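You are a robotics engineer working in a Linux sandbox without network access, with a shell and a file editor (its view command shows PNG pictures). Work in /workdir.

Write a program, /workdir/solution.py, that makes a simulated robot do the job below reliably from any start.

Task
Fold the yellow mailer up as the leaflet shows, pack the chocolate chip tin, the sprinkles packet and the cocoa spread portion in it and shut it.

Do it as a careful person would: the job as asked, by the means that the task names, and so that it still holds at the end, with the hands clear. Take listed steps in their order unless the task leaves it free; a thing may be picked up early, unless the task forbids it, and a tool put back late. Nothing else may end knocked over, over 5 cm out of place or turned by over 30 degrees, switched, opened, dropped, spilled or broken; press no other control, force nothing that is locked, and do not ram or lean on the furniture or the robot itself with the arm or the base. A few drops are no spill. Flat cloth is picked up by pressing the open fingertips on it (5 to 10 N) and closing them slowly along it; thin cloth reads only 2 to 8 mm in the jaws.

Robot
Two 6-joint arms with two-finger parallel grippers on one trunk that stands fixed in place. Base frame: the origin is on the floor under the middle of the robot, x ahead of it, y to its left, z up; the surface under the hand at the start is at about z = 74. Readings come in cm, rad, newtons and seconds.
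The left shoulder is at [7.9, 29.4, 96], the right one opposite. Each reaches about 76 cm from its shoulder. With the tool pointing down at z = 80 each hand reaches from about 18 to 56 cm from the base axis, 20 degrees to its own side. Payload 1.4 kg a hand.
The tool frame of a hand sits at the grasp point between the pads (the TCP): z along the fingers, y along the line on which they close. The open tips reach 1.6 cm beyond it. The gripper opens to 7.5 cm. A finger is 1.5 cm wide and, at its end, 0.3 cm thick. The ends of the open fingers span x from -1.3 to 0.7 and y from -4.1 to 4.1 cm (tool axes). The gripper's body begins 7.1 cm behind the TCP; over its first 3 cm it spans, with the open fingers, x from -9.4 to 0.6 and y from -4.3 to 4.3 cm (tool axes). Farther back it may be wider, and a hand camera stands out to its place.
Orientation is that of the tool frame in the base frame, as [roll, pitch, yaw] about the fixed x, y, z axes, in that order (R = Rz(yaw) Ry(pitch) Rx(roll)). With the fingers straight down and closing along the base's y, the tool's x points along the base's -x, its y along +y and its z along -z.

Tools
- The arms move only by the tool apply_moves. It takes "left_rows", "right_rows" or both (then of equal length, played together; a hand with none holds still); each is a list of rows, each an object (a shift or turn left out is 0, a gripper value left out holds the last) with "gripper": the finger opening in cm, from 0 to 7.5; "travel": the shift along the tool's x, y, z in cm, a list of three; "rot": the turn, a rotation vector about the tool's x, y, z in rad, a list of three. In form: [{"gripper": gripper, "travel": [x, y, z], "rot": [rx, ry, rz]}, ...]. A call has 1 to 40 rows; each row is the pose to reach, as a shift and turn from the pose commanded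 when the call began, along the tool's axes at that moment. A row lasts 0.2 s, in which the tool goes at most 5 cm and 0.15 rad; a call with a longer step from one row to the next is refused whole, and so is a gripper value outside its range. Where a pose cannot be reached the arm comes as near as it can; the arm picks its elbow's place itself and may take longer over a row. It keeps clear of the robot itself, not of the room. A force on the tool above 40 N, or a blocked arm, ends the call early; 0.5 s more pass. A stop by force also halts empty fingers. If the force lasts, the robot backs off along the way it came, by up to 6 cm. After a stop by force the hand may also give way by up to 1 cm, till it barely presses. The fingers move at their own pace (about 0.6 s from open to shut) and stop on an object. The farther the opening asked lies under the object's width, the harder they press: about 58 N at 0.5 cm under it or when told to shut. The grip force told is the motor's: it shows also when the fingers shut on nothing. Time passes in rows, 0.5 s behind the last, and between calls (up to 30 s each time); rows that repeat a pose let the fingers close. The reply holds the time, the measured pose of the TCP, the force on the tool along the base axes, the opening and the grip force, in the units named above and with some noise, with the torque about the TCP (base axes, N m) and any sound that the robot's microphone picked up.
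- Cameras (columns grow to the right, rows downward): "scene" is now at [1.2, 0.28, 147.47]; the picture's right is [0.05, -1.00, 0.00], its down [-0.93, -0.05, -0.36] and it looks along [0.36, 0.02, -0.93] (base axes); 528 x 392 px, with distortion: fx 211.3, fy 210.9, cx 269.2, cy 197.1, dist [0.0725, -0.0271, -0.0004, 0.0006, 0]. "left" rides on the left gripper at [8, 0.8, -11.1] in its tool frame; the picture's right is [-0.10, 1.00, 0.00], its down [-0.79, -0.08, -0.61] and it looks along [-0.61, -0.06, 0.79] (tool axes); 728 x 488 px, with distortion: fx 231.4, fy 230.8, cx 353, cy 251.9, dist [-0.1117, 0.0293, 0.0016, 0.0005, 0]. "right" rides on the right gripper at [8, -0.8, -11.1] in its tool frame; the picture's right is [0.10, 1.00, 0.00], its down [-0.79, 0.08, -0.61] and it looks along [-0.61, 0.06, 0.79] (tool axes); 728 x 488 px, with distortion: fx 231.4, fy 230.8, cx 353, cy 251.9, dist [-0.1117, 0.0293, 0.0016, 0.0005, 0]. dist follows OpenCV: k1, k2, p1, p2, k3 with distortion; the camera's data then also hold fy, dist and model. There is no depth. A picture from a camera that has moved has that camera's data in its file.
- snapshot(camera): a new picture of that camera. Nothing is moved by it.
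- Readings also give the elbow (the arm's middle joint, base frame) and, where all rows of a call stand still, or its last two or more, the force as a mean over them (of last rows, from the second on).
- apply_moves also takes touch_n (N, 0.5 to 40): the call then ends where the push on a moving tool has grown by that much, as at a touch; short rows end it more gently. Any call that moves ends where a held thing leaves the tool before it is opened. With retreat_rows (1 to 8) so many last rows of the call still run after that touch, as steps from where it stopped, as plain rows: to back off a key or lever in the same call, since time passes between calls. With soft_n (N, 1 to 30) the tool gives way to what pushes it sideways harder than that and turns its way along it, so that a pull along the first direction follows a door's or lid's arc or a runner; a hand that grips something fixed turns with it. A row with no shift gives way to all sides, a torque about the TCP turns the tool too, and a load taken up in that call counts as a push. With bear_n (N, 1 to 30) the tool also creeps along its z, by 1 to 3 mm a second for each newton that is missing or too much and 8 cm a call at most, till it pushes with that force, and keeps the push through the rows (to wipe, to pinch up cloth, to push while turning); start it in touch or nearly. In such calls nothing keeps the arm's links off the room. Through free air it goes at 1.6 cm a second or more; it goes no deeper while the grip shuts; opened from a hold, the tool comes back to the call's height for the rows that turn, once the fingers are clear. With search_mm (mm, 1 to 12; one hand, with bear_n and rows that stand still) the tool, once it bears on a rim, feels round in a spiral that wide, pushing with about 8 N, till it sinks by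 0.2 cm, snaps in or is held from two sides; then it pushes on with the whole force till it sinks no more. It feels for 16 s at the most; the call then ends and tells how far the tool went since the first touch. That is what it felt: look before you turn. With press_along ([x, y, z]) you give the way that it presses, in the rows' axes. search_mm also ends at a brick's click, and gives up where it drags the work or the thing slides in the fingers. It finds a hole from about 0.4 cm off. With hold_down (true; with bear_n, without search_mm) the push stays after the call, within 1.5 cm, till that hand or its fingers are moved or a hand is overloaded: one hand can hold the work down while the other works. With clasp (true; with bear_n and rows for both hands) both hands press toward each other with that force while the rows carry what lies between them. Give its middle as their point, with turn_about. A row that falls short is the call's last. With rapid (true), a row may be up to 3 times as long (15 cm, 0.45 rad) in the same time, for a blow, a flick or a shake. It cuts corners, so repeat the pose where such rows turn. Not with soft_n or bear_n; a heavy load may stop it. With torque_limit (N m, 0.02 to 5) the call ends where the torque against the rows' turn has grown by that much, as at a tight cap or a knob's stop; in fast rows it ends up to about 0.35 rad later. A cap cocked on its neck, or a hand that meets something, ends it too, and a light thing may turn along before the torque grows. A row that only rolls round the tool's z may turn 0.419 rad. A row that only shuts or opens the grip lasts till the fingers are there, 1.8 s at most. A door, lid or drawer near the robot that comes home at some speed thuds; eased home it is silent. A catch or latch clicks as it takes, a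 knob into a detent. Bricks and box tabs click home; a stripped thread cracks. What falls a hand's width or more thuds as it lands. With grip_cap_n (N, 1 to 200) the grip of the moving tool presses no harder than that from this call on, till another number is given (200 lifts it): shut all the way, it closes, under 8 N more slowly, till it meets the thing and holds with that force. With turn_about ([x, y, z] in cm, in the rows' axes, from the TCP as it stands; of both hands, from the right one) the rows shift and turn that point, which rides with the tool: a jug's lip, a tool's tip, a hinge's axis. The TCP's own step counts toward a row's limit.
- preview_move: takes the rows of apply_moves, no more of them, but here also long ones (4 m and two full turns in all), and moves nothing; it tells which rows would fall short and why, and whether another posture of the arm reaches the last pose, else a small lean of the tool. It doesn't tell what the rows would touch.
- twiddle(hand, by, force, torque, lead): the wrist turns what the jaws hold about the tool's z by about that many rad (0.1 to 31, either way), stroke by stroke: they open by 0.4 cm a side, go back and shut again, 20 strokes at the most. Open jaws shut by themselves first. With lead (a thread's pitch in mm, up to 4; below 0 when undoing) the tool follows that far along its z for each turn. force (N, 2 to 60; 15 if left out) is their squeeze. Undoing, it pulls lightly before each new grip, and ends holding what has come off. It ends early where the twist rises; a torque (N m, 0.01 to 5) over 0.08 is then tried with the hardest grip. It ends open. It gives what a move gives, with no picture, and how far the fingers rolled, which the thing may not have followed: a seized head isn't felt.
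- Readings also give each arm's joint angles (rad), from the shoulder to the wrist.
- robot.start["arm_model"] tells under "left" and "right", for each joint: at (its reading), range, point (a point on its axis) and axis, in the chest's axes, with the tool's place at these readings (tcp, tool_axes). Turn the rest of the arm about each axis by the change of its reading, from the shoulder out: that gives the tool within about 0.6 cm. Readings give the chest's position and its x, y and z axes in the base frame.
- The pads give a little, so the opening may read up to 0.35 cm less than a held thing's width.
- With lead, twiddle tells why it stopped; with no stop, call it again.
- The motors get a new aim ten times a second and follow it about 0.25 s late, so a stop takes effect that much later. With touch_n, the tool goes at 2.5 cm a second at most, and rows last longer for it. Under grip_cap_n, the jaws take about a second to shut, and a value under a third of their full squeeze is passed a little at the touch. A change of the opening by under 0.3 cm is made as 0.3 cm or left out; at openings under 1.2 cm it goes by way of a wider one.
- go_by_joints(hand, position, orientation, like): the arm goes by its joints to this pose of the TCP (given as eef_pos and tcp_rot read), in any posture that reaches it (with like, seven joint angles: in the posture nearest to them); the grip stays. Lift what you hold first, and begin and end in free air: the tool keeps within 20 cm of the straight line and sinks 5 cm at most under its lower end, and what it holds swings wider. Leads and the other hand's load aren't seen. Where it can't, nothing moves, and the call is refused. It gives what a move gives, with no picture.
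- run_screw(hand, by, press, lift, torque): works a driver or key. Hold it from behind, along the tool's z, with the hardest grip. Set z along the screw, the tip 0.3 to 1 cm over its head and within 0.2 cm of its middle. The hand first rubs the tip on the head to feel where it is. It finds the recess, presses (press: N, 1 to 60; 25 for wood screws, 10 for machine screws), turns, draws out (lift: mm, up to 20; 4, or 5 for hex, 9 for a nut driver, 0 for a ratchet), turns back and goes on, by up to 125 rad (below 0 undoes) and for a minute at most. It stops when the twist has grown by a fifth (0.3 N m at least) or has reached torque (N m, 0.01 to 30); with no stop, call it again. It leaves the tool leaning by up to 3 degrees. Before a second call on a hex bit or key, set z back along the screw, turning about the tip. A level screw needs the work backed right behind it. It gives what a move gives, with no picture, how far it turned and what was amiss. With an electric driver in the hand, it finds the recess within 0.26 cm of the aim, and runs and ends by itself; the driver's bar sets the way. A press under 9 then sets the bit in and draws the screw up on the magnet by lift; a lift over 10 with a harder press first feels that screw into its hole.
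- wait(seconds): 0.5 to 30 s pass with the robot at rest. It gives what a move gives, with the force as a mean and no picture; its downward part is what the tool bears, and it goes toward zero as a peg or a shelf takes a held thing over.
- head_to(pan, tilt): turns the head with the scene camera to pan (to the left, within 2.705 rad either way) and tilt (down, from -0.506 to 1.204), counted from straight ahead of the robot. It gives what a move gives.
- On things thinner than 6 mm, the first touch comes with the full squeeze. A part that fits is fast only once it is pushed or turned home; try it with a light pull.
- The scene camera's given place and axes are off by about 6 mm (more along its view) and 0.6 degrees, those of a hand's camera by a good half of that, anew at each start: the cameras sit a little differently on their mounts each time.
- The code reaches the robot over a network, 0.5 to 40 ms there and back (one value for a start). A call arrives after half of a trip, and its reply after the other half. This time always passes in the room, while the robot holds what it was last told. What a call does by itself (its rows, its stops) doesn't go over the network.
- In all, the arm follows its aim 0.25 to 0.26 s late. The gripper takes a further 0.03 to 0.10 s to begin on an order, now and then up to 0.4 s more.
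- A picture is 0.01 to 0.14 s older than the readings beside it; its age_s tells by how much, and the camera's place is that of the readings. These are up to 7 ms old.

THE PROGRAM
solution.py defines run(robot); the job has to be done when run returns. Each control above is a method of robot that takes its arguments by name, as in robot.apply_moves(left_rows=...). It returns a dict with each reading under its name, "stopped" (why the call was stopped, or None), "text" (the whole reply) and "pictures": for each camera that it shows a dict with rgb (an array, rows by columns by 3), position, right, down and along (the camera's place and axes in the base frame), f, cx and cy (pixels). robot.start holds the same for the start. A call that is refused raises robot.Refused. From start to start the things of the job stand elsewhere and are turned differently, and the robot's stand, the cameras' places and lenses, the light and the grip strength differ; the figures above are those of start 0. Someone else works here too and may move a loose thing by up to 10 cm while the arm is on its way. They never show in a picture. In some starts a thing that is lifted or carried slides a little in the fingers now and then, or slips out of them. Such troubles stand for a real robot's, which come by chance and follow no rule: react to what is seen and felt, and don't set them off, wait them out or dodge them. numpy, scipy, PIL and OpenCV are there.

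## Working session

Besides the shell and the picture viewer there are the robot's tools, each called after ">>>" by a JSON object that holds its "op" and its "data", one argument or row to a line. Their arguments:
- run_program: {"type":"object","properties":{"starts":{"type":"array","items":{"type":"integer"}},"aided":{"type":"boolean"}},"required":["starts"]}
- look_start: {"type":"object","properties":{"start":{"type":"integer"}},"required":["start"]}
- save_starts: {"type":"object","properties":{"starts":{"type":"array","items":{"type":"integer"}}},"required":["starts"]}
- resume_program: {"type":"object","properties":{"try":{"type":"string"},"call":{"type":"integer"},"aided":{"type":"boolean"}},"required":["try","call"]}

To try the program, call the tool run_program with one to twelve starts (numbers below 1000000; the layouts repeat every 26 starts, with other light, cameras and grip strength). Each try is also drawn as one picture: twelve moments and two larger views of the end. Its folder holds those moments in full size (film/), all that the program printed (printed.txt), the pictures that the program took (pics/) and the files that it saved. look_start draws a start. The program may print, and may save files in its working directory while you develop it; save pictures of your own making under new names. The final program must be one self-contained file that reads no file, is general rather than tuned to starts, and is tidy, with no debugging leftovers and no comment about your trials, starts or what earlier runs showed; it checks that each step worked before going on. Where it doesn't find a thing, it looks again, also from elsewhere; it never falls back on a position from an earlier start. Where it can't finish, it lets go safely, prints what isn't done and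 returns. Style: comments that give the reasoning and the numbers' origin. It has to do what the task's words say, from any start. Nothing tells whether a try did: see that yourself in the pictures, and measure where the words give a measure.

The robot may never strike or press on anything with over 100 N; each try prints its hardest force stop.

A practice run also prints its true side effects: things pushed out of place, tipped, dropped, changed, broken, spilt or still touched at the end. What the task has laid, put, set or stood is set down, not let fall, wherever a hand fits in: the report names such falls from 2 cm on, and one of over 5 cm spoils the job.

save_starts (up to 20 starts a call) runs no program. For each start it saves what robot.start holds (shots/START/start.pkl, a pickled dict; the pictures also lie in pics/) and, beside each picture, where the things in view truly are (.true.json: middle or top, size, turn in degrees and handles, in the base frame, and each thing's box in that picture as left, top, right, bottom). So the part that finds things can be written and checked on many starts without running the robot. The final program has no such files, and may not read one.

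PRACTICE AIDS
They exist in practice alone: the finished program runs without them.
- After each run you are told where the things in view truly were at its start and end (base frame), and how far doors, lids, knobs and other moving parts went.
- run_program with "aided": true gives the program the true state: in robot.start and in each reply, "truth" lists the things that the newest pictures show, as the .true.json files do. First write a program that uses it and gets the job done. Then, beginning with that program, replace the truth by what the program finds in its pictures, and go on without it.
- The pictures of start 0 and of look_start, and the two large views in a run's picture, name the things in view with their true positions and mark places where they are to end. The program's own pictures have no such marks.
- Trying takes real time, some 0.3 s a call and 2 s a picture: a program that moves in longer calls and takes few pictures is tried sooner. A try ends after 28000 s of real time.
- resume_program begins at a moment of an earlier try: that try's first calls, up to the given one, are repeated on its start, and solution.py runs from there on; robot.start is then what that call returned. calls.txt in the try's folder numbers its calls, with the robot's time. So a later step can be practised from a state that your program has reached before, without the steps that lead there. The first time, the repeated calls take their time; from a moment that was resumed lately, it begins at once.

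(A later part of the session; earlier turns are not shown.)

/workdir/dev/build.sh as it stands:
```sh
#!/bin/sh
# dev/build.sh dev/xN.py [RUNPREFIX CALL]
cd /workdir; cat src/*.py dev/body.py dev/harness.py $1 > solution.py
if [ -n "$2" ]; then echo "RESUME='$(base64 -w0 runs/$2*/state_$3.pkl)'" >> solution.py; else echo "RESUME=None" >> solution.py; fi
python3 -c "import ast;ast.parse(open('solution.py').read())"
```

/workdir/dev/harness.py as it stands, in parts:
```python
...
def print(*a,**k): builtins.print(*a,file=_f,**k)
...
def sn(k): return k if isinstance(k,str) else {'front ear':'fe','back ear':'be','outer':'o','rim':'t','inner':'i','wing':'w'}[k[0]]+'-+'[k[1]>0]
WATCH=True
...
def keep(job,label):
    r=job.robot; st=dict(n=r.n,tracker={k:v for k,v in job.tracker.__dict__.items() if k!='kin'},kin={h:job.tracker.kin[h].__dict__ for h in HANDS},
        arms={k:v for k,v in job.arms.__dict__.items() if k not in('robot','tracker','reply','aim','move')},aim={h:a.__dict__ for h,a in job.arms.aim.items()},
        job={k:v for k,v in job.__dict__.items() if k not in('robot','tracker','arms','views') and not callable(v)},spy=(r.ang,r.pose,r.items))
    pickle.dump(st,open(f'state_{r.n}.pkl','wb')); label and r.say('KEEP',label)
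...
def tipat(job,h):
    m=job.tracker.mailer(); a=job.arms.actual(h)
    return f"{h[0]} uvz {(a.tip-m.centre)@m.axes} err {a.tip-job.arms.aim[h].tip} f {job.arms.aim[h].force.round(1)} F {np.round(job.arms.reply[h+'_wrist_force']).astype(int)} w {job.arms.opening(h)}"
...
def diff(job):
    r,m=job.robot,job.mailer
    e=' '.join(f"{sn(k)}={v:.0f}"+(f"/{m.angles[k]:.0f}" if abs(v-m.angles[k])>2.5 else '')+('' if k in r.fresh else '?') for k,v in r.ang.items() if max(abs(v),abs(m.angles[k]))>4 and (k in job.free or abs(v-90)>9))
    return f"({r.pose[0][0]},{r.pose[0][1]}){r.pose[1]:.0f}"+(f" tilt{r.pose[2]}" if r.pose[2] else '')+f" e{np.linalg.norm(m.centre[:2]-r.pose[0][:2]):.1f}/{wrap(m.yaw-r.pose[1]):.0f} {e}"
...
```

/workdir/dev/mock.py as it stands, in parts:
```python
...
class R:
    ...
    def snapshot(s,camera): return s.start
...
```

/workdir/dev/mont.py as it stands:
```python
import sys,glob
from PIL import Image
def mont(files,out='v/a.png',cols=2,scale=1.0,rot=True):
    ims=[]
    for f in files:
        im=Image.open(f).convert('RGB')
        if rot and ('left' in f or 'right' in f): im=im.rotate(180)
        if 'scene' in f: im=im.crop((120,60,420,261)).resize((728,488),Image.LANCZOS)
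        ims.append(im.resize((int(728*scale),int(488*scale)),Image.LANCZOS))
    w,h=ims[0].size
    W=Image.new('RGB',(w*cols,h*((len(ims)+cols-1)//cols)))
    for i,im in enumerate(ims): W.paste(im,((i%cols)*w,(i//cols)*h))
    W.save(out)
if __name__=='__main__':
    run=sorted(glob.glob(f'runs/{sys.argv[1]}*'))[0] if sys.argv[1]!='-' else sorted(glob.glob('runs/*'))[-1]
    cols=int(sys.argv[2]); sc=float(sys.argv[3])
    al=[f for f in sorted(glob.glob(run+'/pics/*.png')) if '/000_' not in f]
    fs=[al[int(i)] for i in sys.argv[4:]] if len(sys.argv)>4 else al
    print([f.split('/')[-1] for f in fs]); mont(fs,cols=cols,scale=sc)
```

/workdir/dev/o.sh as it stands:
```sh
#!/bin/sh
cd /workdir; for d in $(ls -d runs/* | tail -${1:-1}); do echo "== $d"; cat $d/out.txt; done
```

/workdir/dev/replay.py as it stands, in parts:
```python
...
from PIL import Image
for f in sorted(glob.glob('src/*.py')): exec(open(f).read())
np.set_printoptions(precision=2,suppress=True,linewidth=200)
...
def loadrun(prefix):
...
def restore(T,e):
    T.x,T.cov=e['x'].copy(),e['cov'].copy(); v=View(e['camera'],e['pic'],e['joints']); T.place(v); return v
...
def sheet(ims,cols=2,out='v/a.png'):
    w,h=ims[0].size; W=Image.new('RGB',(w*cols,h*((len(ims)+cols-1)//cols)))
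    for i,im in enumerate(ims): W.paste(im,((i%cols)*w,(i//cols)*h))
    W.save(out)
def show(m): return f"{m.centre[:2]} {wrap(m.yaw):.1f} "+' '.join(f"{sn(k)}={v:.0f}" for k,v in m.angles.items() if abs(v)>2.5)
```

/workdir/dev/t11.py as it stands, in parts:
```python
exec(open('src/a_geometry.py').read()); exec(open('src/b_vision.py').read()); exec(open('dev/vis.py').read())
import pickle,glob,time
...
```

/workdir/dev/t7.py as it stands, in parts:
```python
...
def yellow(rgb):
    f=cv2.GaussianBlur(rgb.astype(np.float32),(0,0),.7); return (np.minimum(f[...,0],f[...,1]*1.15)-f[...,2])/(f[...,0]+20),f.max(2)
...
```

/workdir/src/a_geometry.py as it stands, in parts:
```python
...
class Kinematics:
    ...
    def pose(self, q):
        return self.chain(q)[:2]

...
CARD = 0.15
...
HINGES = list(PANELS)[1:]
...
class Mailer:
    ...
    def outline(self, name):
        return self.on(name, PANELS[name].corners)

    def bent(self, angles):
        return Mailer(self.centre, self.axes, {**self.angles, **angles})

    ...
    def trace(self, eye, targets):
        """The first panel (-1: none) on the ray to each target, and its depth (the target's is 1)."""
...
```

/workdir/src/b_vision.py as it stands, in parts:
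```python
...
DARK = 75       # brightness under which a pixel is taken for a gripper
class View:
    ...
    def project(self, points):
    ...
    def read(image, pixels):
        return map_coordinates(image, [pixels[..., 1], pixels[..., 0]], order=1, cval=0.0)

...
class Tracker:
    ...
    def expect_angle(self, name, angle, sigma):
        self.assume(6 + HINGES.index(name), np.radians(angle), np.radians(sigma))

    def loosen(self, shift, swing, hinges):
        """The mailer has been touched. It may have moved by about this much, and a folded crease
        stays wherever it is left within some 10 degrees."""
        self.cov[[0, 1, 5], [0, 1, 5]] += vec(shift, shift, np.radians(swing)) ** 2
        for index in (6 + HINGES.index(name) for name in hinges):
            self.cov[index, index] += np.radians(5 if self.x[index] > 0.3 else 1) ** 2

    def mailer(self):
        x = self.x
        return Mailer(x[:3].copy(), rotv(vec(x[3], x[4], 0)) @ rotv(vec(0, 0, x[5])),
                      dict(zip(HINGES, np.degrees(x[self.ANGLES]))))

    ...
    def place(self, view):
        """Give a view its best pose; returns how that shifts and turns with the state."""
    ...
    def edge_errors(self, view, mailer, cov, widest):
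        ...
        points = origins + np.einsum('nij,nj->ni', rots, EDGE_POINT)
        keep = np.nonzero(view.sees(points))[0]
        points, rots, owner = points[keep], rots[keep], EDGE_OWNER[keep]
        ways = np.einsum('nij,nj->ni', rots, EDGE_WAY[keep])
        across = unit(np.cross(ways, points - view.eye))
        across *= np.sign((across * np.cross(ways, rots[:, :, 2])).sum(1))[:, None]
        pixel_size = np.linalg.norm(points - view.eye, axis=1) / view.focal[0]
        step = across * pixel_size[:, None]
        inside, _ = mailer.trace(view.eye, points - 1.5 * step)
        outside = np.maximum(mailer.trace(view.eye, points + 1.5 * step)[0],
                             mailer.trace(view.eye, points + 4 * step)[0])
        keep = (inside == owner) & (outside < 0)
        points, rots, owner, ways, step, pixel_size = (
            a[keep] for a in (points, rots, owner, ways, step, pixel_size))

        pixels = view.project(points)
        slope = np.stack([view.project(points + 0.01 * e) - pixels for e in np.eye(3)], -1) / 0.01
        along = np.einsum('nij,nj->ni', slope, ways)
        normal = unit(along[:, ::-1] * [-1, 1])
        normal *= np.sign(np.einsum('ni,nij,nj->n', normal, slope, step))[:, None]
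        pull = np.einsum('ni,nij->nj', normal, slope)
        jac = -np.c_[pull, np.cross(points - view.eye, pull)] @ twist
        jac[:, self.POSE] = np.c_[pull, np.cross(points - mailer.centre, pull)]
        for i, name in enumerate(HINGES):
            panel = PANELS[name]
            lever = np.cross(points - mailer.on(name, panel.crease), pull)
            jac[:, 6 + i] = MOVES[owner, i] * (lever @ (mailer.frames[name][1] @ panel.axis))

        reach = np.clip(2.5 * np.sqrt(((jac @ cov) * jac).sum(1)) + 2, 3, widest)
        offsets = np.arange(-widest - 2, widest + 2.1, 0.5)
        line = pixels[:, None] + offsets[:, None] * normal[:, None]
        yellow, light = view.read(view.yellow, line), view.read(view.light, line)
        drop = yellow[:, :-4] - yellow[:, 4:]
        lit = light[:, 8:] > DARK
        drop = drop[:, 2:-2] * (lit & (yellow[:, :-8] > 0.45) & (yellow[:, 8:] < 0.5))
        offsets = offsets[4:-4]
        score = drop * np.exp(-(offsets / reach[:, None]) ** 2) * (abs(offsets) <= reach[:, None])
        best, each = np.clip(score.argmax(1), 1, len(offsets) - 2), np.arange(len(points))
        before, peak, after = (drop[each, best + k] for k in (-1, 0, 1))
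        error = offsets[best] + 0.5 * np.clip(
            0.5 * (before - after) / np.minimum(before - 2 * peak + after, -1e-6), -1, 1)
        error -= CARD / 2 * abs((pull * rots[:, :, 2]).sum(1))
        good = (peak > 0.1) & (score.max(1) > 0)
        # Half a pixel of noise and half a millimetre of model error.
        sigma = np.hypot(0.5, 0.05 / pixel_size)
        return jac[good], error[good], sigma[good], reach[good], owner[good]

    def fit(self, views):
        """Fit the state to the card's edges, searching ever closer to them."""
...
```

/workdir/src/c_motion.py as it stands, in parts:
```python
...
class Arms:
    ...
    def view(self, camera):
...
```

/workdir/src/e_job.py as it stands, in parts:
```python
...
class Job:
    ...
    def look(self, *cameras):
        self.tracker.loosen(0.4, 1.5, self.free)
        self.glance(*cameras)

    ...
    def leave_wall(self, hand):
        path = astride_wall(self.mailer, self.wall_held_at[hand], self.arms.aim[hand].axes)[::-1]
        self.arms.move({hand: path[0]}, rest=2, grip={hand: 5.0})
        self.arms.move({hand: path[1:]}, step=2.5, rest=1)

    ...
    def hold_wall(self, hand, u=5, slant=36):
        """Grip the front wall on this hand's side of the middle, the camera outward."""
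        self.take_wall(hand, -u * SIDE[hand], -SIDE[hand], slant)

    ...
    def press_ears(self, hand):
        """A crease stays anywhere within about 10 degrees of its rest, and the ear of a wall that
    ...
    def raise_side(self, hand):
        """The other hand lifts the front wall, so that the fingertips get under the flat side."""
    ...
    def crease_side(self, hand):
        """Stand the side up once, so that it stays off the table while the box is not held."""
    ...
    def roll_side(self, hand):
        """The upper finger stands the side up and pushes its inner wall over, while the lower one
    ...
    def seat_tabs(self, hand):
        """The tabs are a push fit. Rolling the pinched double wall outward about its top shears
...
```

```bash
cd /workdir && cat >> dev/harness.py <<'E'
def chunky(job,hand,cams,n,*names):
    """split long single-hand paths in chunks of n aims, with pictures"""
    A,r=job.arms,job.robot; mv=A.move
    def say():
        for c in cams: r.snapshot(camera=c)
        print(' ',r.n,tipat(job,hand),' '.join(f"{sn(n)}={r.ang.get(n,0):.0f}"+('' if n in r.fresh else '?') for n in names),r.pose[0][:2],r.pose[1],r.pose[2] or '')
    def move(paths,**k):
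        p=paths.get(hand)
        if len(paths)==1 and isinstance(p,list) and len(p)>n:
            g=(k.get('grip') or {}).get(hand)
            for i in range(0,len(p),n):
                kk=dict(k)
                if g is not None: kk['grip']={hand:np.broadcast_to(g,len(p))[i:i+n]}
                mv({hand:p[i:i+n]},**kk); say()
        else: mv(paths,**k); say()
    A.move=move
def plain(job): job.arms.__dict__.pop('move',None)
E
cat > dev/x30.py <<'E'
def trial(job):
    global WATCH; WATCH=False
    r=job.robot
    job.hold_wall('right')
    job.raise_side('left')
    job.crease_side('left')
    job.leave_wall('right')
    job.look('right'); print(diff(job)); keep(job,None); print(r.n)
    job.press_ears('right')
    job.look('right'); print(diff(job),tipat(job,'right')); keep(job,None); print(r.n)
    chunky(job,'left',['right','scene'],3,('outer',-1),('rim',-1),('inner',-1),'front','back',('front ear',-1),('back ear',-1))
    job.roll_side('left')
    print(job.seat_tabs('left'))
E
sh dev/build.sh dev/x30.py 068 215
```

```text
(no output)
```

>>> {"op": "resume_program", "data": {
  "try": "068_start14",
  "call": 215,
  "aided": true
}}

```text
start 14: the program ran to its end; ended at 535 s after 90 calls; force stops 0; side effects: tb box left inner is still touched; tb box right front ear is still touched; tb box right back ear is still touched; picture: runs/069_start14/film.png
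truly, at the start (base frame, cm): yellow mailer middle [41.3, 7.1, 74.1], turned -93.0 degrees; chocolate chip tin middle [46.7, -20.6, 75.1], turned -16.0 degrees; yellow mailer inside top [41.7, 7.0, 74.2], turned -93.0 degrees; sprinkles packet middle [63.5, -26.5, 75.0], turned 45.0 degrees; cocoa spread portion middle [65.9, 34.0, 74.9], turned 125.0 degrees; yellow mailer left front ear middle [33.4, 19.2, 74.1], turned to -0.0 degrees (shut 90.0, open 0.0); yellow mailer left outer wall middle [41.9, 19.6, 74.1], turned to -0.0 degrees (shut 90.0, open 0.0); yellow mailer left wall top middle [42.0, 22.9, 74.1], turned to 0.0 degrees (shut 90.0, open 0.0); yellow mailer left inner wall middle [42.2, 26.1, 74.1], turned to 0.0 degrees (shut 90.0, open 0.0); yellow mailer front wall middle [32.8, 7.4, 74.1], turned to 0.0 degrees (shut 90.0, open 0.0); yellow mailer right front ear middle [32.4, -4.4, 74.1], turned to -0.0 degrees (shut 90.0, open 0.0); yellow mailer right inner wall middle [40.5, -11.9, 74.1], turned to 0.0 degrees (shut 90.0, open 0.0); yellow mailer right wall top middle [40.6, -8.8, 74.1], turned to 0.0 degrees (shut 90.0, open 0.0); yellow mailer right outer wall middle [40.8, -5.5, 74.1], turned to -0.0 degrees (shut 90.0, open 0.0); yellow mailer left back ear middle [50.3, 18.5, 74.1], turned to 0.0 degrees (shut 90.0, open 0.0); yellow mailer back wall middle [49.9, 6.7, 74.1], turned to -0.0 degrees (shut 90.0, open 0.0)
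truly, at the end (base frame, cm): yellow mailer middle [43.9, -4.4, 74.1], turned -93.0 degrees; chocolate chip tin middle [45.9, -41.7, 75.1], turned -31.0 degrees; yellow mailer inside top [44.3, -4.4, 74.2], turned -93.0 degrees; sprinkles packet middle [37.4, -41.7, 75.0], turned 75.0 degrees; yellow mailer left front ear middle [40.9, 5.2, 77.2], turned to 89.3 degrees (shut 90.0, open 0.0); yellow mailer left inner wall middle [44.3, 3.6, 77.8], turned to 104.0 degrees (shut 90.0, open 0.0); yellow mailer left wall top middle [44.4, 5.1, 80.3], turned to 50.5 degrees (shut 90.0, open 0.0); yellow mailer left outer wall middle [44.4, 5.2, 77.1], turned to 88.8 degrees (shut 90.0, open 0.0); yellow mailer right front ear middle [37.6, -15.8, 77.0], turned to 8.4 degrees (shut 90.0, open 0.0); yellow mailer right back ear middle [46.5, -14.9, 76.9], turned to 66.4 degrees (shut 90.0, open 0.0); yellow mailer right outer wall middle [43.1, -17.0, 74.1], turned to 0.7 degrees (shut 90.0, open 0.0); yellow mailer left back ear middle [47.5, 4.8, 76.9], turned to 89.5 degrees (shut 90.0, open 0.0); yellow mailer front wall middle [37.9, -4.0, 77.0], turned to 82.6 degrees (shut 90.0, open 0.0); yellow mailer right wall top middle [42.9, -20.2, 74.2], turned to 0.3 degrees (shut 90.0, open 0.0); yellow mailer back wall middle [49.4, -4.7, 77.1], turned to 91.4 degrees (shut 90.0, open 0.0); yellow mailer right lid wing middle [48.6, -15.7, 85.7], turned to 0.2 degrees (shut 90.0, open 0.0)
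truly, parts that move: yellow mailer left front ear turns from 90 (shut) to 0 (open) degrees: -0 at the start, -6.6 to 145.1 on the way, 89.3 at the end; yellow mailer left outer wall turns from 90 (shut) to 0 (open) degrees: -0 at the start, -0.1 to 90.5 on the way, 88.8 at the end; yellow mailer left wall top turns from 90 (shut) to 0 (open) degrees: 0 at the start, 0 to 73.6 on the way, 50.5 at the end; yellow mailer left inner wall turns from 90 (shut) to 0 (open) degrees: 0 at the start, 0 to 126.5 on the way, 104 at the end; yellow mailer front wall turns from 90 (shut) to 0 (open) degrees: 0 at the start, 0 to 141 on the way, 82.6 at the end; yellow mailer right front ear turns from 90 (shut) to 0 (open) degrees: -0 at the start, -6.6 to 151.7 on the way, 8.4 at the end; yellow mailer right inner wall turns from 90 (shut) to 0 (open) degrees: 0 at the start, 0 to 0.3 on the way, 0.2 at the end; yellow mailer right wall top turns from 90 (shut) to 0 (open) degrees: 0 at the start, -0.3 to 0.3 on the way, 0.3 at the end
```

```bash
cd /workdir; sh dev/o.sh
```

```text
== runs/069_start14
(41.8,-0.4)-91 e0.7/0 fe-=83 o-=34 front=84 fe+=87/95 be-=78/81 back=67 be+=77
227
(41.4,-0.5)-93 e0.7/0 fe-=83 o-=17/30 front=81 fe+=87/91 be-=78/81? back=89 be+=78 r uvz [8.1  0.12 5.18] err [-0.35  0.07  0.5 ] f [-0. -0. -8.] F [-3 -1 11] w 3.55
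230
  233 l uvz [-17.87  -2.64   6.42] err [-0.24 -0.15 -0.03] f [0. 0. 0.] F [ 2  1 -1] w 0.0 o-=36 t-=2 i-=2 front=81 back=91 fe-=83 be-=78? [41.6, -0.5] -92.0 
  236 l uvz [-14.47  -2.57   8.62] err [-0.18  0.03 -0.09] f [0. 0. 0.] F [2 1 0] w 3.09 o-=65 t-=3 i-=2 front=81? back=91 fe-=84 be-=78? [41.6, -0.5] -92.0 
  239 l uvz [-10.62  -2.63   7.85] err [-0.23  0.05 -0.3 ] f [0. 0. 0.] F [0 1 1] w 6.19 o-=90 t-=5 i-=4 front=81? back=91 fe-=90 be-=90 [41.6, -0.5] -92.0 
  242 l uvz [-7.99 -2.54  6.02] err [-0.14  0.14 -0.26] f [0. 0. 0.] F [0 2 1] w 6.19 o-=90 t-=42 i-=14 front=81 back=91? fe-=91 be-=90 [41.6, -0.5] -92.0 
  245 l uvz [-7.13 -2.08  4.14] err [ 0.31 -0.32  0.49] f [0. 0. 0.] F [-1  0  1] w 5.36 o-=90 t-=74 i-=24 front=81 back=91? fe-=95 be-=90 [41.6, -0.5] -92.0 
  248 l uvz [-8.02 -2.07  3.41] err [ 0.31 -0.52  0.4 ] f [0. 0. 0.] F [ 0  0 -1] w 2.3 o-=89 t-=69 i-=80 front=81 back=91? fe-=89 be-=90 [41.6, -0.7] -92.0 
  251 l uvz [-8.32 -2.05  3.57] err [ 0.33 -0.53  0.46] f [0. 0. 0.] F [ 0 -1 -1] w 1.73 o-=89 t-=65 i-=94 front=81 back=91? fe-=89 be-=90 [41.5, -0.7] -92.0 
  254 l uvz [-8.58 -2.04  2.98] err [ 0.31 -1.    0.27] f [0. 0. 0.] F [-2  0  3] w 1.75 o-=89 t-=64 i-=103 front=81 back=91? fe-=89 be-=90 [41.5, -0.6] -92.0 
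  257 l uvz [-8.66 -1.81  3.1 ] err [ 0.55 -0.93  0.38] f [0. 0. 0.] F [-1  3  7] w 0.63 o-=90 t-=61 i-=119 front=82 back=91? fe-=90 be-=90 [41.6, -0.7] -92.0 
  260 l uvz [-7.6  -1.44  3.08] err [ 0.86 -2.28  0.4 ] f [ -0.  -0. -12.] F [-2  6 15] w 0.77 o-=90 t-=65 i-=115 front=82 back=91 fe-=90 be-=90 [42.0, -2.0] -92.0 
  263 l uvz [-7.71 -1.45  3.07] err [ 0.84 -2.38  0.42] f [ -0.  -0. -12.] F [-3  8 16] w 1.09 o-=90 t-=68 i-=112 front=82 back=91 fe-=90 be-=90 [42.0, -2.0] -92.0 
  266 l uvz [-7.04 -1.21  4.27] err [ 0.21 -0.68  1.19] f [-0. -0. -2.] F [-4  5  7] w 0.75 o-=90 t-=53 i-=126 front=82 back=91 fe-=90 be-=90 [42.1, -2.2] -92.0 4
  269 l uvz [-6.91 -1.09  3.95] err [ 0.33 -0.81  0.87] f [-0. -0. -2.] F [0 0 1] w 3.04 o-=89 t-=49 i-=102 front=82 back=92 fe-=89 be-=90 [42.2, -2.1] -92.0 
  272 l uvz [-8.63 -1.98  2.85] err [ 0.37 -0.95  0.13] f [0. 0. 0.] F [ 3 -4 -1] w 3.06 o-=90 t-=55 i-=125 front=82 back=91 fe-=90 be-=90 [42.2, -2.1] -92.0 
  275 l uvz [-8.42 -1.79  3.35] err [ 0.55 -1.16  0.63] f [0. 0. 0.] F [ 1 -1  3] w 0.53 o-=90 t-=53 i-=126 front=83 back=91 fe-=90 be-=90 [42.3, -1.1] -93.0 2
  278 l uvz [-7.72 -1.63  2.79] err [ 0.67 -2.16  0.11] f [ -0.  -0. -12.] F [-7  9 15] w 0.85 o-=90 t-=62 i-=118 front=83 back=91 fe-=90 be-=90 [42.6, -2.0] -93.0 
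  281 l uvz [-7.82 -1.62  2.81] err [ 0.68 -2.27  0.16] f [ -0.  -0. -12.] F [-3  8 15] w 1.17 o-=90 t-=70 i-=111 front=83 back=91 fe-=90 be-=90 [42.6, -2.0] -93.0 
  284 l uvz [-7.16 -1.35  4.2 ] err [ 0.24 -0.67  1.39] f [-0. -0. -2.] F [-5  6  9] w 0.77 o-=90 t-=53 i-=126 front=83 back=91 fe-=90 be-=90 [42.7, -2.1] -93.0 4
  287 l uvz [-7.03 -1.34  3.7 ] err [ 0.24 -0.79  0.88] f [-0. -0. -2.] F [-1  0  1] w 2.96 o-=89 t-=52 i-=106 front=83 back=91 fe-=89 be-=90 [42.7, -2.1] -93.0 1
  290 l uvz [-8.72 -2.09  2.83] err [ 0.26 -0.85  0.12] f [0. 0. 0.] F [ 3 -3 -1] w 2.96 o-=90 t-=56 i-=124 front=83 back=91 fe-=90 be-=90 [42.7, -2.0] -93.0 1
  293 l uvz [-8.53 -1.93  3.06] err [ 0.42 -1.05  0.34] f [0. 0. 0.] F [1 0 2] w 0.54 o-=90 t-=54 i-=126 front=84 back=91? fe-=90 be-=90 [42.9, -1.0] -94.0 2
  296 l uvz [-6.71 -1.44  2.6 ] err [ 0.82 -3.17 -0.07] f [ -0.  -0. -12.] F [-4  5 11] w 0.65 o-=90 t-=57 i-=123 front=84 back=91 fe-=90 be-=90 [43.5, -3.0] -93.0 1
  299 l uvz [-5.37 -1.14  2.64] err [ 1.04 -4.74 -0.01] f [ -0.  -0. -12.] F [-1  6 12] w 0.75 o-=90 t-=60 i-=120 front=84 back=91 fe-=90 be-=90 [43.8, -4.4] -92.0 1
  302 l uvz [-4.76 -0.9   3.11] err [ 0.22 -0.62  0.47] f [-0. -0. -2.] F [-3  4  3] w 0.59 o-=90 t-=54 i-=125 front=83 back=91 fe-=90 be-=90 [43.9, -4.7] -93.0 2
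  305 l uvz [-4.74 -0.92  3.1 ] err [ 0.2  -0.64  0.46] f [-0. -0. -2.] F [-1  0  1] w 2.99 o-=89 t-=50 i-=104 front=83 back=91 fe-=89 be-=90 [43.9, -4.4] -93.0 
False
```

```bash
cd /workdir && ls runs/024*/ runs/023*/ | head -40; tail -25 runs/024*/out.txt | cut -c1-220; tail -14 runs/023*/out.txt | cut -c1-220
```

```text
runs/023_start9/:
calls.txt
film.png
log.pkl
out.txt
printed.txt
solution.py

runs/024_start9/:
calls.txt
film.png
log.pkl
out.txt
printed.txt
solution.py
state_52.pkl
state_56.pkl
room 0.7162230332633668
#44 t118 (60, 27.4, 40.0, 1) | ([53.8, 0.4, 74.1], 90.0, 0) lid=12 flap=4 back=60
r uvz [ 0.72  9.68 21.62] err [-0.3  -0.29 -0.42] F [-3 -2  0] w 7.49
room 0.858127899541326
#46 t122 (118, 24.5, 65, 0) | ([53.8, 0.4, 74.1], 90.0, 0) lid=9 flap=2 back=123
r uvz [ 0.8  -7.46 18.37] err [ 0.1  -0.2   0.03] F [-4 -4  0] w 7.49
room 0.8469971740164755
#48 t125 (135, 14, 60, 0) | ([53.8, 0.4, 74.1], 90.0, 0) lid=5 back=138
r uvz [ 1.24 -2.68  9.86] err [0.37 0.24 0.77] F [1 0 2] w 7.49
room 0.6744825154243174
#50 t127 (172, 10.5, 35, 0) | ([53.8, 0.4, 74.1], 90.0, 0) lid=8 back=149 be+=-14
r uvz [ 1.25 -3.52  6.76] err [1.2  0.24 3.93] F [-8 -6  9] w 7.49
#52 t129 KEEP pressed | ([53.8, 0.4, 74.1], 90.0, 0) lid=9 back=152 be+=-23
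#54 t132 released | ([53.7, 0.3, 74.1], 90.0, 0) back=83 be-=-9 be+=-9
#56 t142 KEEP released | ([53.7, 0.3, 74.1], 90.0, 0) back=83 be-=-9 be+=-9
#56 t142 end | ([53.7, 0.3, 74.1], 90.0, 0) back=83 be-=-9 be+=-9
  File "solution.py", line 924, in run
    try: trial(job)
         ~~~~~^^^^^
  File "solution.py", line 947, in trial
    A.move({h:[Aim(p+vec(-4,0,3),R),Aim(p+vec(-3,0,0),R)]},grip={h:SHUT}); keep(job,'under');
    ~~~~~~^^^^^^^^^^^^^^^^^^^^^^^^^^^^^^^^^^^^^^^^^^^^^^^^^^^^^^^^^^^^^^^
  File "solution.py", line 668, in move
    self.play(rows, grip or {}, options)
    ~~~~~~~~~^^^^^^^^^^^^^^^^^^^^^^^^^^^
  File "solution.py", line 702, in play
    raise Failed(self.reply['stopped'] or 'an arm fell short of its path')
<run_path>.Failed: an arm fell short of its path

#45 t122 end | ([53.8, 0.4, 74.1], 90.0, 0) back=17
```

```bash
cd /workdir && ls runs/069*/pics | grep png | tail -62 | head -8; python3 dev/mont.py 069 2 0.9 -52 -51 -42 -36
```

```text
255_right.png
257_right.png
268_right.png
271_right.png
273_right.png
274_scene.png
276_right.png
277_scene.png
['268_right.png', '271_right.png', '285_right.png', '294_right.png']
```

View /workdir/v/a.png

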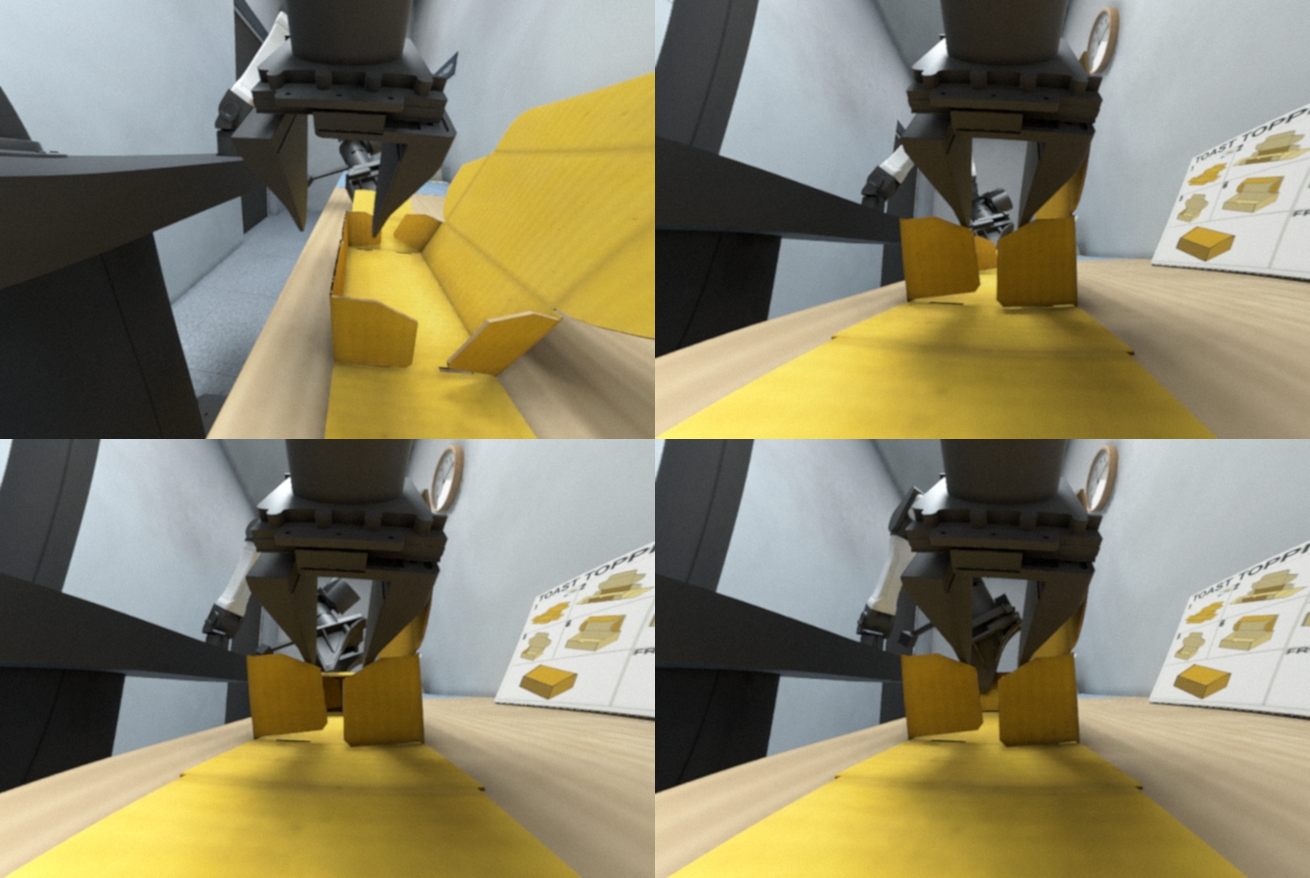

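```bash
cd /workdir && for r in 039 051 052; do echo == $r; grep -E "t[-+]=" runs/$r*/out.txt | sed -E 's/\(\[[^)]*\)//' | cut -c1-230 | tail -7; done
```

```text
== 039
#185 t417 (135,) l uvz [-7.39 -2.18  2.94] err [ 0.22 -0.5   0.4 ] F [-1  1  1] w 3.74 |  fe+=84 fe-=90 front=83 o-=90 t-=80 i-=53 be+=77 back=73? be-=90 w-=10 w+=2
#187 t418 (150,) l uvz [-7.83 -2.23  2.5 ] err [ 0.17 -0.48  0.3 ] F [-1  1  2] w 2.73 |  fe+=84 fe-=90 front=84 o-=90 t-=87 i-=61 be+=77 back=73? be-=90 w-=10 w+=2
#189 t420 (165,) l uvz [-7.4  -1.41  3.09] err [ 1.   -1.41  1.1 ] F [0 0 2] w 1.63 |  fe+=84 fe-=89 front=84 o-=89 t-=87 i-=82 be+=77 back=73? be-=90 w-=10 lid=2
#191 t422 pinch l uvz [-7.07 -1.37  3.57] err [ 1.03 -2.28  1.66] F [-3 -6  4] w 1.41 |  fe+=84 fe-=89 front=84 o-=89 t-=87 i-=82 be+=77 back=73? be-=90 w-=10 lid=2 w+=2
#191 t422 KEEP pinch |  fe+=84 fe-=89 front=84 o-=89 t-=87 i-=82 be+=77 back=73? be-=90 w-=10 lid=2 w+=2
#193 t423 open l uvz [-7.89 -1.05  2.96] err [ 1.35 -1.46  1.06] F [0 0 1] w 2.51 |  fe+=84? fe-=89 front=84 o-=89 t-=83 i-=81 be+=77 back=90 be-=90 w-=10 lid=2 w+=-3
#193 t423 end |  fe+=84? fe-=89 front=84 o-=89 t-=83 i-=81 be+=77 back=90 be-=90 w-=10 lid=2 w+=-3
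== 051
#153 t365 KEEP rolled |  fe+=76 fe-=89 front=82 o-=89 t-=69 i-=89 be-=90 be+=74 back=88?
#157 t374 seat_tabs left est [41.8   0.04] -92.0 front=86 back=87 fe+=80 be+=80 fe-=80 be-=80 o-=90 t-=75 i-=100 |  fe+=72 fe-=89 front=83 o-=89 t-=65 i-=98 be-=90 be+=69 back=88?
#158 t374 KEEP seated |  fe+=72 fe-=89 front=83 o-=89 t-=65 i-=98 be-=90 be+=69 back=88?
#160 t376 est [41.77 -0.01] -92.1 front=86 back=88 fe+=80 be+=80 fe-=80 be-=80 o-=90 t-=75 i-=100 |  fe+=69 fe-=82 front=83? o-=51 t-=42 i-=62 be-=88? be+=67 back=88?
#162 t383 press_rim left 0 27 est [41.77 -0.01] -92.1 front=86 back=88 fe+=80 be+=80 fe-=80 be-=80 o-=90 t-=75 i-=100 |  fe+=67 fe-=84 front=83? o-=51 t-=38 i-=79 be-=89 be+=65 back=88?
#168 t395 KEEP left side |  fe+=67 fe-=82 front=84 o-=51 t-=41 i-=62 be-=82? be+=69 back=84
#168 t395 end |  fe+=67 fe-=82 front=84 o-=51 t-=41 i-=62 be-=82? be+=69 back=84
== 052
#160 t375 end |  fe+=67 fe-=90 front=84? o-=90 t-=84 i-=95 be-=90 be+=64 back=88?
```

```bash
cd /workdir
cat > /tmp/r2.py <<'E'
exec(open('dev/replay.py').read())
T,log=loadrun('068')
ims=[]
for i0 in (30,62):
    vs=[restore(T,log[i]) for i in range(i0,i0+3)]
    for v in vs: T.place(v)
    T.loosen(.6,2,HINGES); x,c=T.x.copy(),T.cov.copy()
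    for sub in ([0],[1],[2],[0,1,2]):
        T.x,T.cov=x.copy(),c.copy(); T.fit([vs[k] for k in sub]); print(i0,sub,show(T.mailer()),np.degrees(np.sqrt(T.cov[6,6])).round(1))
    m=T.mailer().bent(log[i0]['ang'])
    for v in vs:
        T.place(v); im=np.ascontiguousarray(v.rgb.copy()); c0=v.project(m.centre).astype(int); S=4
        x0,y0=max(c0[0]-55,0),max(c0[1]-55,0)
        im=cv2.resize(im[y0:y0+110,x0:x0+110],None,fx=S,fy=S,interpolation=cv2.INTER_CUBIC)
        for n in ['front',('front ear',1),('front ear',-1)]:
            px=(v.project(m.outline(n))-(x0,y0)+.5)*S-.5; cv2.polylines(im,[np.round(px*16).astype(np.int32)],True,(255,0,255),1,cv2.LINE_AA,4)
        ims.append(Image.fromarray(im))
sheet(ims,3)
E
python3 /tmp/r2.py
```

```text
30 [0] [39.6   0.86] -89.9 front=82 9.3
30 [1] [39.6   0.79] -89.7 front=80 4.5
30 [2] [39.66  0.88] -89.9 front=81 3.8
30 [0, 1, 2] [39.62  0.82] -89.8 front=75 2.8
62 [0] [41.67 -0.19] -90.6 front=91 back=70 fe+=95 be+=79 fe-=83 be-=83 5.2
62 [1] [41.62 -0.16] -90.6 front=90 back=68 fe+=95 be+=73 fe-=83 be-=83 5.0
62 [2] [41.75 -0.19] -90.6 front=90 back=67 fe+=95 be+=74 fe-=83 be-=77 5.1
62 [0, 1, 2] [41.62 -0.19] -90.6 front=90 back=68 fe+=95 be+=77 fe-=83 be-=81 4.9
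```

View /workdir/v/a.png

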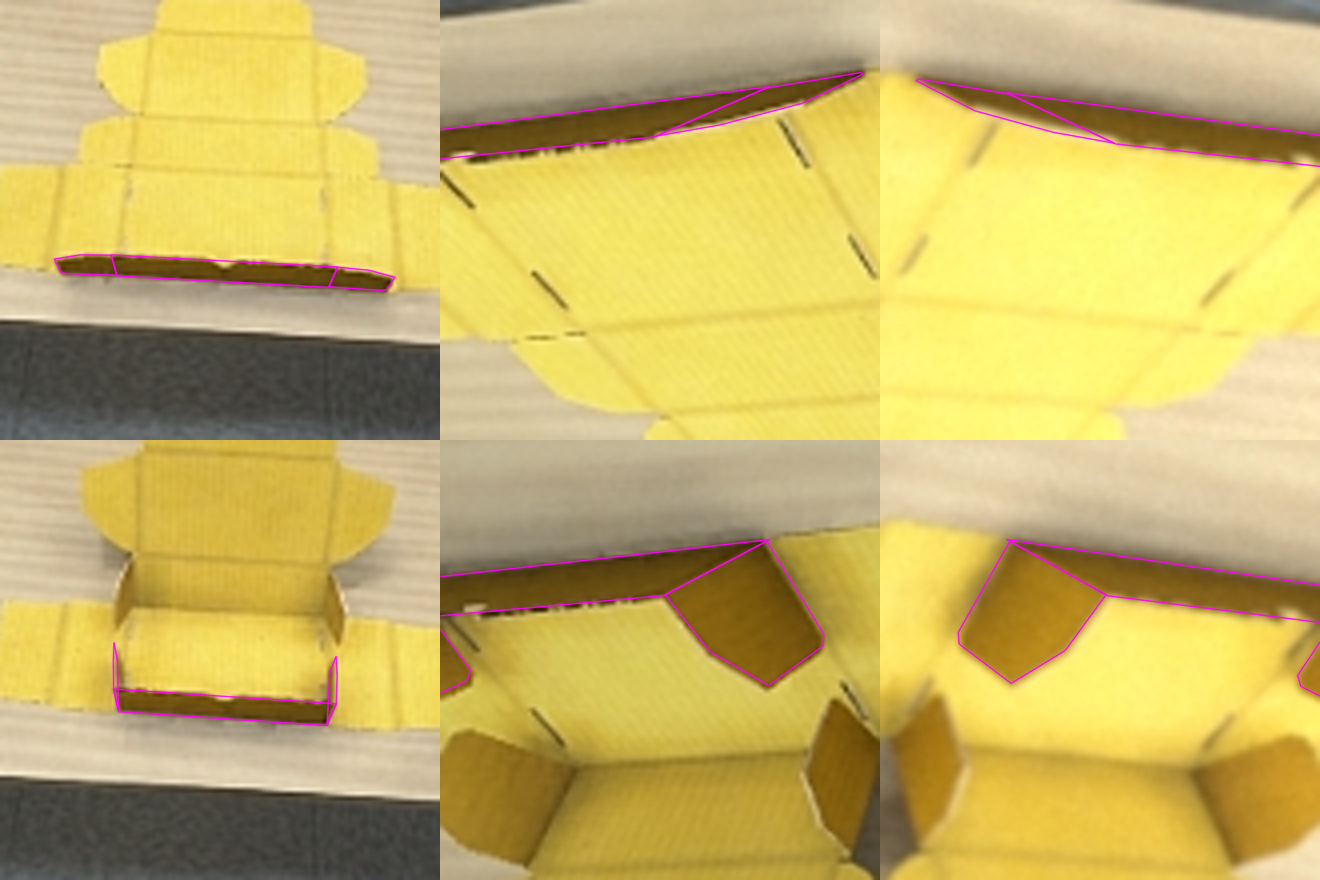

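```bash
cd /workdir && cp -r src /tmp/src_069 && python3 - <<'E'
s=open('src/b_vision.py').read()
old=s[s.index("        inside, _ = mailer.trace(view.eye, points - 1.5 * step)"):s.index("        pixels = view.project(points)\n        slope")]
new='''        inside, behind, beyond = (mailer.trace(view.eye, points + k * step)[0] for k in (-1.5, 1.5, 4))
        # Against other card an edge shows by shading, if the two faces look different ways.
        faces = np.array([rot[:, 2] * np.sign((view.eye - origin) @ rot[:, 2])
                          for origin, rot in mailer.frames.values()])
        shaded = (faces[owner] * faces[behind]).sum(1) < 0.7
        keep = (inside == owner) & (behind == beyond) & ((behind < 0) | shaded)
        points, rots, owner, behind, ways, step, pixel_size = (
            a[keep] for a in (points, rots, owner, behind, ways, step, pixel_size))
        outline, lighter = behind < 0, faces[behind, 2] - faces[owner, 2]

'''
s=s.replace(old,new)
old=s[s.index("        drop = yellow[:, :-4] - yellow[:, 4:]"):s.index("        offsets = offsets[4:-4]")]
new='''        fade = (yellow[:, 2:-6] - yellow[:, 6:-2]) * ((light[:, 8:] > DARK) & (yellow[:, 8:] < 0.5))
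        rise = np.log((light[:, 6:-2] + 20) / (light[:, 2:-6] + 20))
        rise = np.where(abs(lighter[:, None]) > 0.5, rise * np.sign(lighter)[:, None], abs(rise))
        rise *= (yellow[:, 8:] > 0.45) & (np.minimum(light[:, :-8], light[:, 8:]) > 0.8 * DARK)
        drop = np.where(outline[:, None], fade, rise) * (yellow[:, :-8] > 0.45)
'''
s=s.replace(old,new)
s=s.replace("error -= CARD / 2 * abs((pull * rots[:, :, 2]).sum(1))","error -= outline * CARD / 2 * abs((pull * rots[:, :, 2]).sum(1))")
s=s.replace("""        # Half a pixel of noise and half a millimetre of model error.
        sigma = np.hypot(0.5, 0.05 / pixel_size)""","""        # Half a pixel of noise and half a millimetre of model error; shading is half as sure.
        sigma = np.hypot(0.5, 0.05 / pixel_size) * (2 - outline)""")
open('src/b_vision.py','w').write(s)
E
for d in runs/0[56]*; do echo -n "$d:$(ls $d/pics 2>/dev/null | grep -c png) "; done
cat > dev/evalfit.py <<'E'
import sys
src=open('dev/replay.py').read().replace("'src/*.py'",repr(sys.argv[1]+'/*.py'))
exec(src)
rng=np.random.default_rng(0); res={}
for run in sys.argv[2:]:
    T,log=loadrun(run); i=0
    while i<len(log):
        e=log[i]; n=1
        if e['camera']=='scene' and i+2<len(log) and [x['camera'] for x in log[i+1:i+3]]==['left','right'] and log[i+2]['n']==e['n']+2: n=3
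        ang=log[i+n-1]['ang']; fresh=set().union(*(x['fresh'] for x in log[i:i+n]))
        bent=[k for k,v in ang.items() if v>20]
        if bent and (n==3 or e['camera']!='scene'):
            vs=[restore(T,x) for x in log[i:i+n]]; x0,c0=T.x.copy(),T.cov.copy()
            for rep in range(2):
                T.x,T.cov=x0.copy(),c0.copy()
                for k in bent: T.expect_angle(k,ang[k]+rng.choice([-7,7]),7)
                T.loosen(.5,2,[]); T.fit(vs); m=T.mailer()
                for k in bent: res.setdefault((n,sn(k).rstrip('+-')),[]).append(m.angles[k]-ang[k])
                res.setdefault((n,'pose'),[]).append(10*np.linalg.norm(m.centre[:2]-e['pose'][0][:2]))
        i+=n
for k,v in sorted(res.items()): v=np.array(v); print(k,len(v),'bias %.1f med %.1f p90 %.1f max %.0f'%(np.median(v),np.median(abs(v)),np.percentile(abs(v),90),abs(v).max()))
E
echo; python3 dev/evalfit.py /tmp/src_069 068 > /tmp/a.txt & python3 dev/evalfit.py src 068 > /tmp/b.txt; wait; paste /tmp/a.txt /tmp/b.txt
```

```text
runs/050_start6:0 runs/051_start6:0 runs/052_start6:0 runs/053_start6:0 runs/054_start6:0 runs/055_start6:0 runs/056_start6:0 runs/057_start6:0 runs/058_start6:0 runs/059_start6:0 runs/060_start6:0 runs/061_start6:0 runs/062_start6:0 runs/063_start6:0 runs/064_start6:17 runs/065_start6:20 runs/066_start6:35 runs/067_start14:3 runs/068_start14:80 runs/069_start14:54 
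(1, 'back') 32 bias 0.3 med 0.6 p90 1.7 max 2	(1, 'back') 32 bias 0.4 med 0.5 p90 1.3 max 2
(1, 'be') 34 bias -2.6 med 7.0 p90 7.0 max 9	(1, 'be') 34 bias 0.8 med 4.0 p90 7.9 max 10
(1, 'fe') 38 bias 7.0 med 7.0 p90 7.0 max 9	(1, 'fe') 38 bias 2.3 med 4.2 p90 7.7 max 10
(1, 'front') 44 bias 0.9 med 1.3 p90 7.0 max 9	(1, 'front') 44 bias 1.0 med 1.1 p90 2.9 max 7
(1, 'i') 6 bias 0.4 med 6.7 p90 8.4 max 10	(1, 'i') 6 bias 2.0 med 6.7 p90 10.6 max 11
(1, 'o') 8 bias 0.3 med 2.3 p90 7.2 max 7	(1, 'o') 8 bias 0.6 med 1.8 p90 9.5 max 10
(1, 'pose') 44 bias 5.4 med 5.4 p90 8.1 max 9	(1, 'pose') 44 bias 5.5 med 5.5 p90 8.2 max 9
(1, 't') 6 bias 1.6 med 7.0 p90 8.0 max 9	(1, 't') 6 bias 2.4 med 7.0 p90 11.3 max 12
(3, 'back') 12 bias 1.0 med 1.0 p90 1.8 max 2	(3, 'back') 12 bias 0.8 med 0.8 p90 1.6 max 2
(3, 'be') 14 bias 3.3 med 4.7 p90 7.1 max 8	(3, 'be') 14 bias 1.8 med 2.7 p90 10.5 max 12
(3, 'fe') 14 bias 0.6 med 7.0 p90 9.4 max 10	(3, 'fe') 14 bias 2.6 med 2.7 p90 9.5 max 10
(3, 'front') 14 bias -1.8 med 4.2 p90 13.2 max 14	(3, 'front') 14 bias 0.3 med 0.3 p90 0.9 max 1
(3, 'i') 4 bias 3.4 med 4.9 p90 6.2 max 6	(3, 'i') 4 bias 0.2 med 0.3 p90 5.1 max 7
(3, 'o') 4 bias -1.3 med 1.3 p90 1.8 max 2	(3, 'o') 4 bias 1.6 med 1.6 p90 1.7 max 2
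(3, 'pose') 14 bias 4.2 med 4.2 p90 5.4 max 6	(3, 'pose') 14 bias 4.4 med 4.4 p90 5.3 max 6
(3, 't') 4 bias -0.4 med 4.6 p90 5.7 max 6	(3, 't') 4 bias -2.5 med 2.5 p90 6.8 max 8
```

```bash
cd /workdir && cat > /tmp/r3.py <<'E'
exec(open('dev/replay.py').read())
T,log=loadrun('068')
E4=[('front ear',1),('back ear',1),('front ear',-1),('back ear',-1)]
for i0,subs in ((56,0),(62,0),(68,0),(74,0),(54,1),(55,1),(59,1),(60,1),(61,1),(65,1),(66,1)):
    n=1 if subs else 3
    vs=[restore(T,log[i]) for i in range(i0,i0+n)]; ang=log[i0+n-1]['ang']
    x,c=T.x.copy(),T.cov.copy(); print(i0,log[i0]['camera'],[round(ang[k]) for k in E4],end=' :: ')
    for sub in ([[0]] if subs else [[0],[1,2],[0,1,2]]):
        for d in (-7,7):
            T.x,T.cov=x.copy(),c.copy()
            for k,v in ang.items():
                if v>20: T.expect_angle(k,v+d,7)
            T.loosen(.5,2,[]); T.fit([vs[k] for k in sub]); m=T.mailer()
            print(*[f"{m.angles[k]-ang[k]:.0f}" for k in E4],end=', ')
        print('sd',*[f"{np.degrees(np.sqrt(T.cov[6+HINGES.index(k),6+HINGES.index(k)])):.0f}" for k in E4],end=' | ')
    print()
E
python3 /tmp/r3.py
```

```text
56 scene [87, 77, -1, -1] :: -7 -0 1 0, 5 3 1 0, sd 4 3 1 1 | -2 -1 0 1, 2 1 0 1, sd 3 2 1 1 | 0 0 0 1, 3 2 0 1, sd 2 2 1 1 | 
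62 scene [87, 77, 83, 78] :: -7 0 -7 0, 6 4 8 4, sd 4 3 5 3 | -1 -1 1 1, 2 1 4 2, sd 3 2 3 2 | 1 0 1 2, 3 2 4 3, sd 2 2 3 1 | 
68 scene [69, 62, 83, 89] :: -7 -1 -7 -7, 7 3 7 7, sd 7 4 7 7 | 3 1 -7 -7, 4 3 8 9, sd 2 2 6 6 | 2 2 -6 -7, 4 3 9 9, sd 2 2 5 6 | 
74 scene [57, 56, 86, 86] :: -7 -1 -7 -7, 7 4 8 7, sd 7 4 6 7 | 3 1 -7 -5, 4 3 9 12, sd 2 2 6 6 | 2 2 -7 -6, 4 3 10 12, sd 2 2 5 5 | 
54 right [87, -1, -1, -1] :: -1 1 0 1, 2 1 0 1, sd 2 2 1 1 | 
55 right [87, 77, -1, -1] :: -5 2 1 0, 2 3 1 0, sd 3 1 1 1 | 
59 right [87, 77, -1, -1] :: -3 0 0 1, 4 1 0 1, sd 3 1 2 1 | 
60 left [87, 77, 83, -1] :: -3 -9 -2 1, 6 0 -0 1, sd 5 5 2 1 | 
61 left [87, 77, 83, 78] :: -7 -6 -0 1, 7 6 3 2, sd 7 7 2 1 | 
65 right [87, 77, 83, 78] :: -2 -4 -4 -6, 4 1 6 1, sd 3 1 6 5 | 
66 right [87, 77, 83, 78] :: -8 -6 -4 -6, 5 2 8 4, sd 3 2 6 5 | 
```

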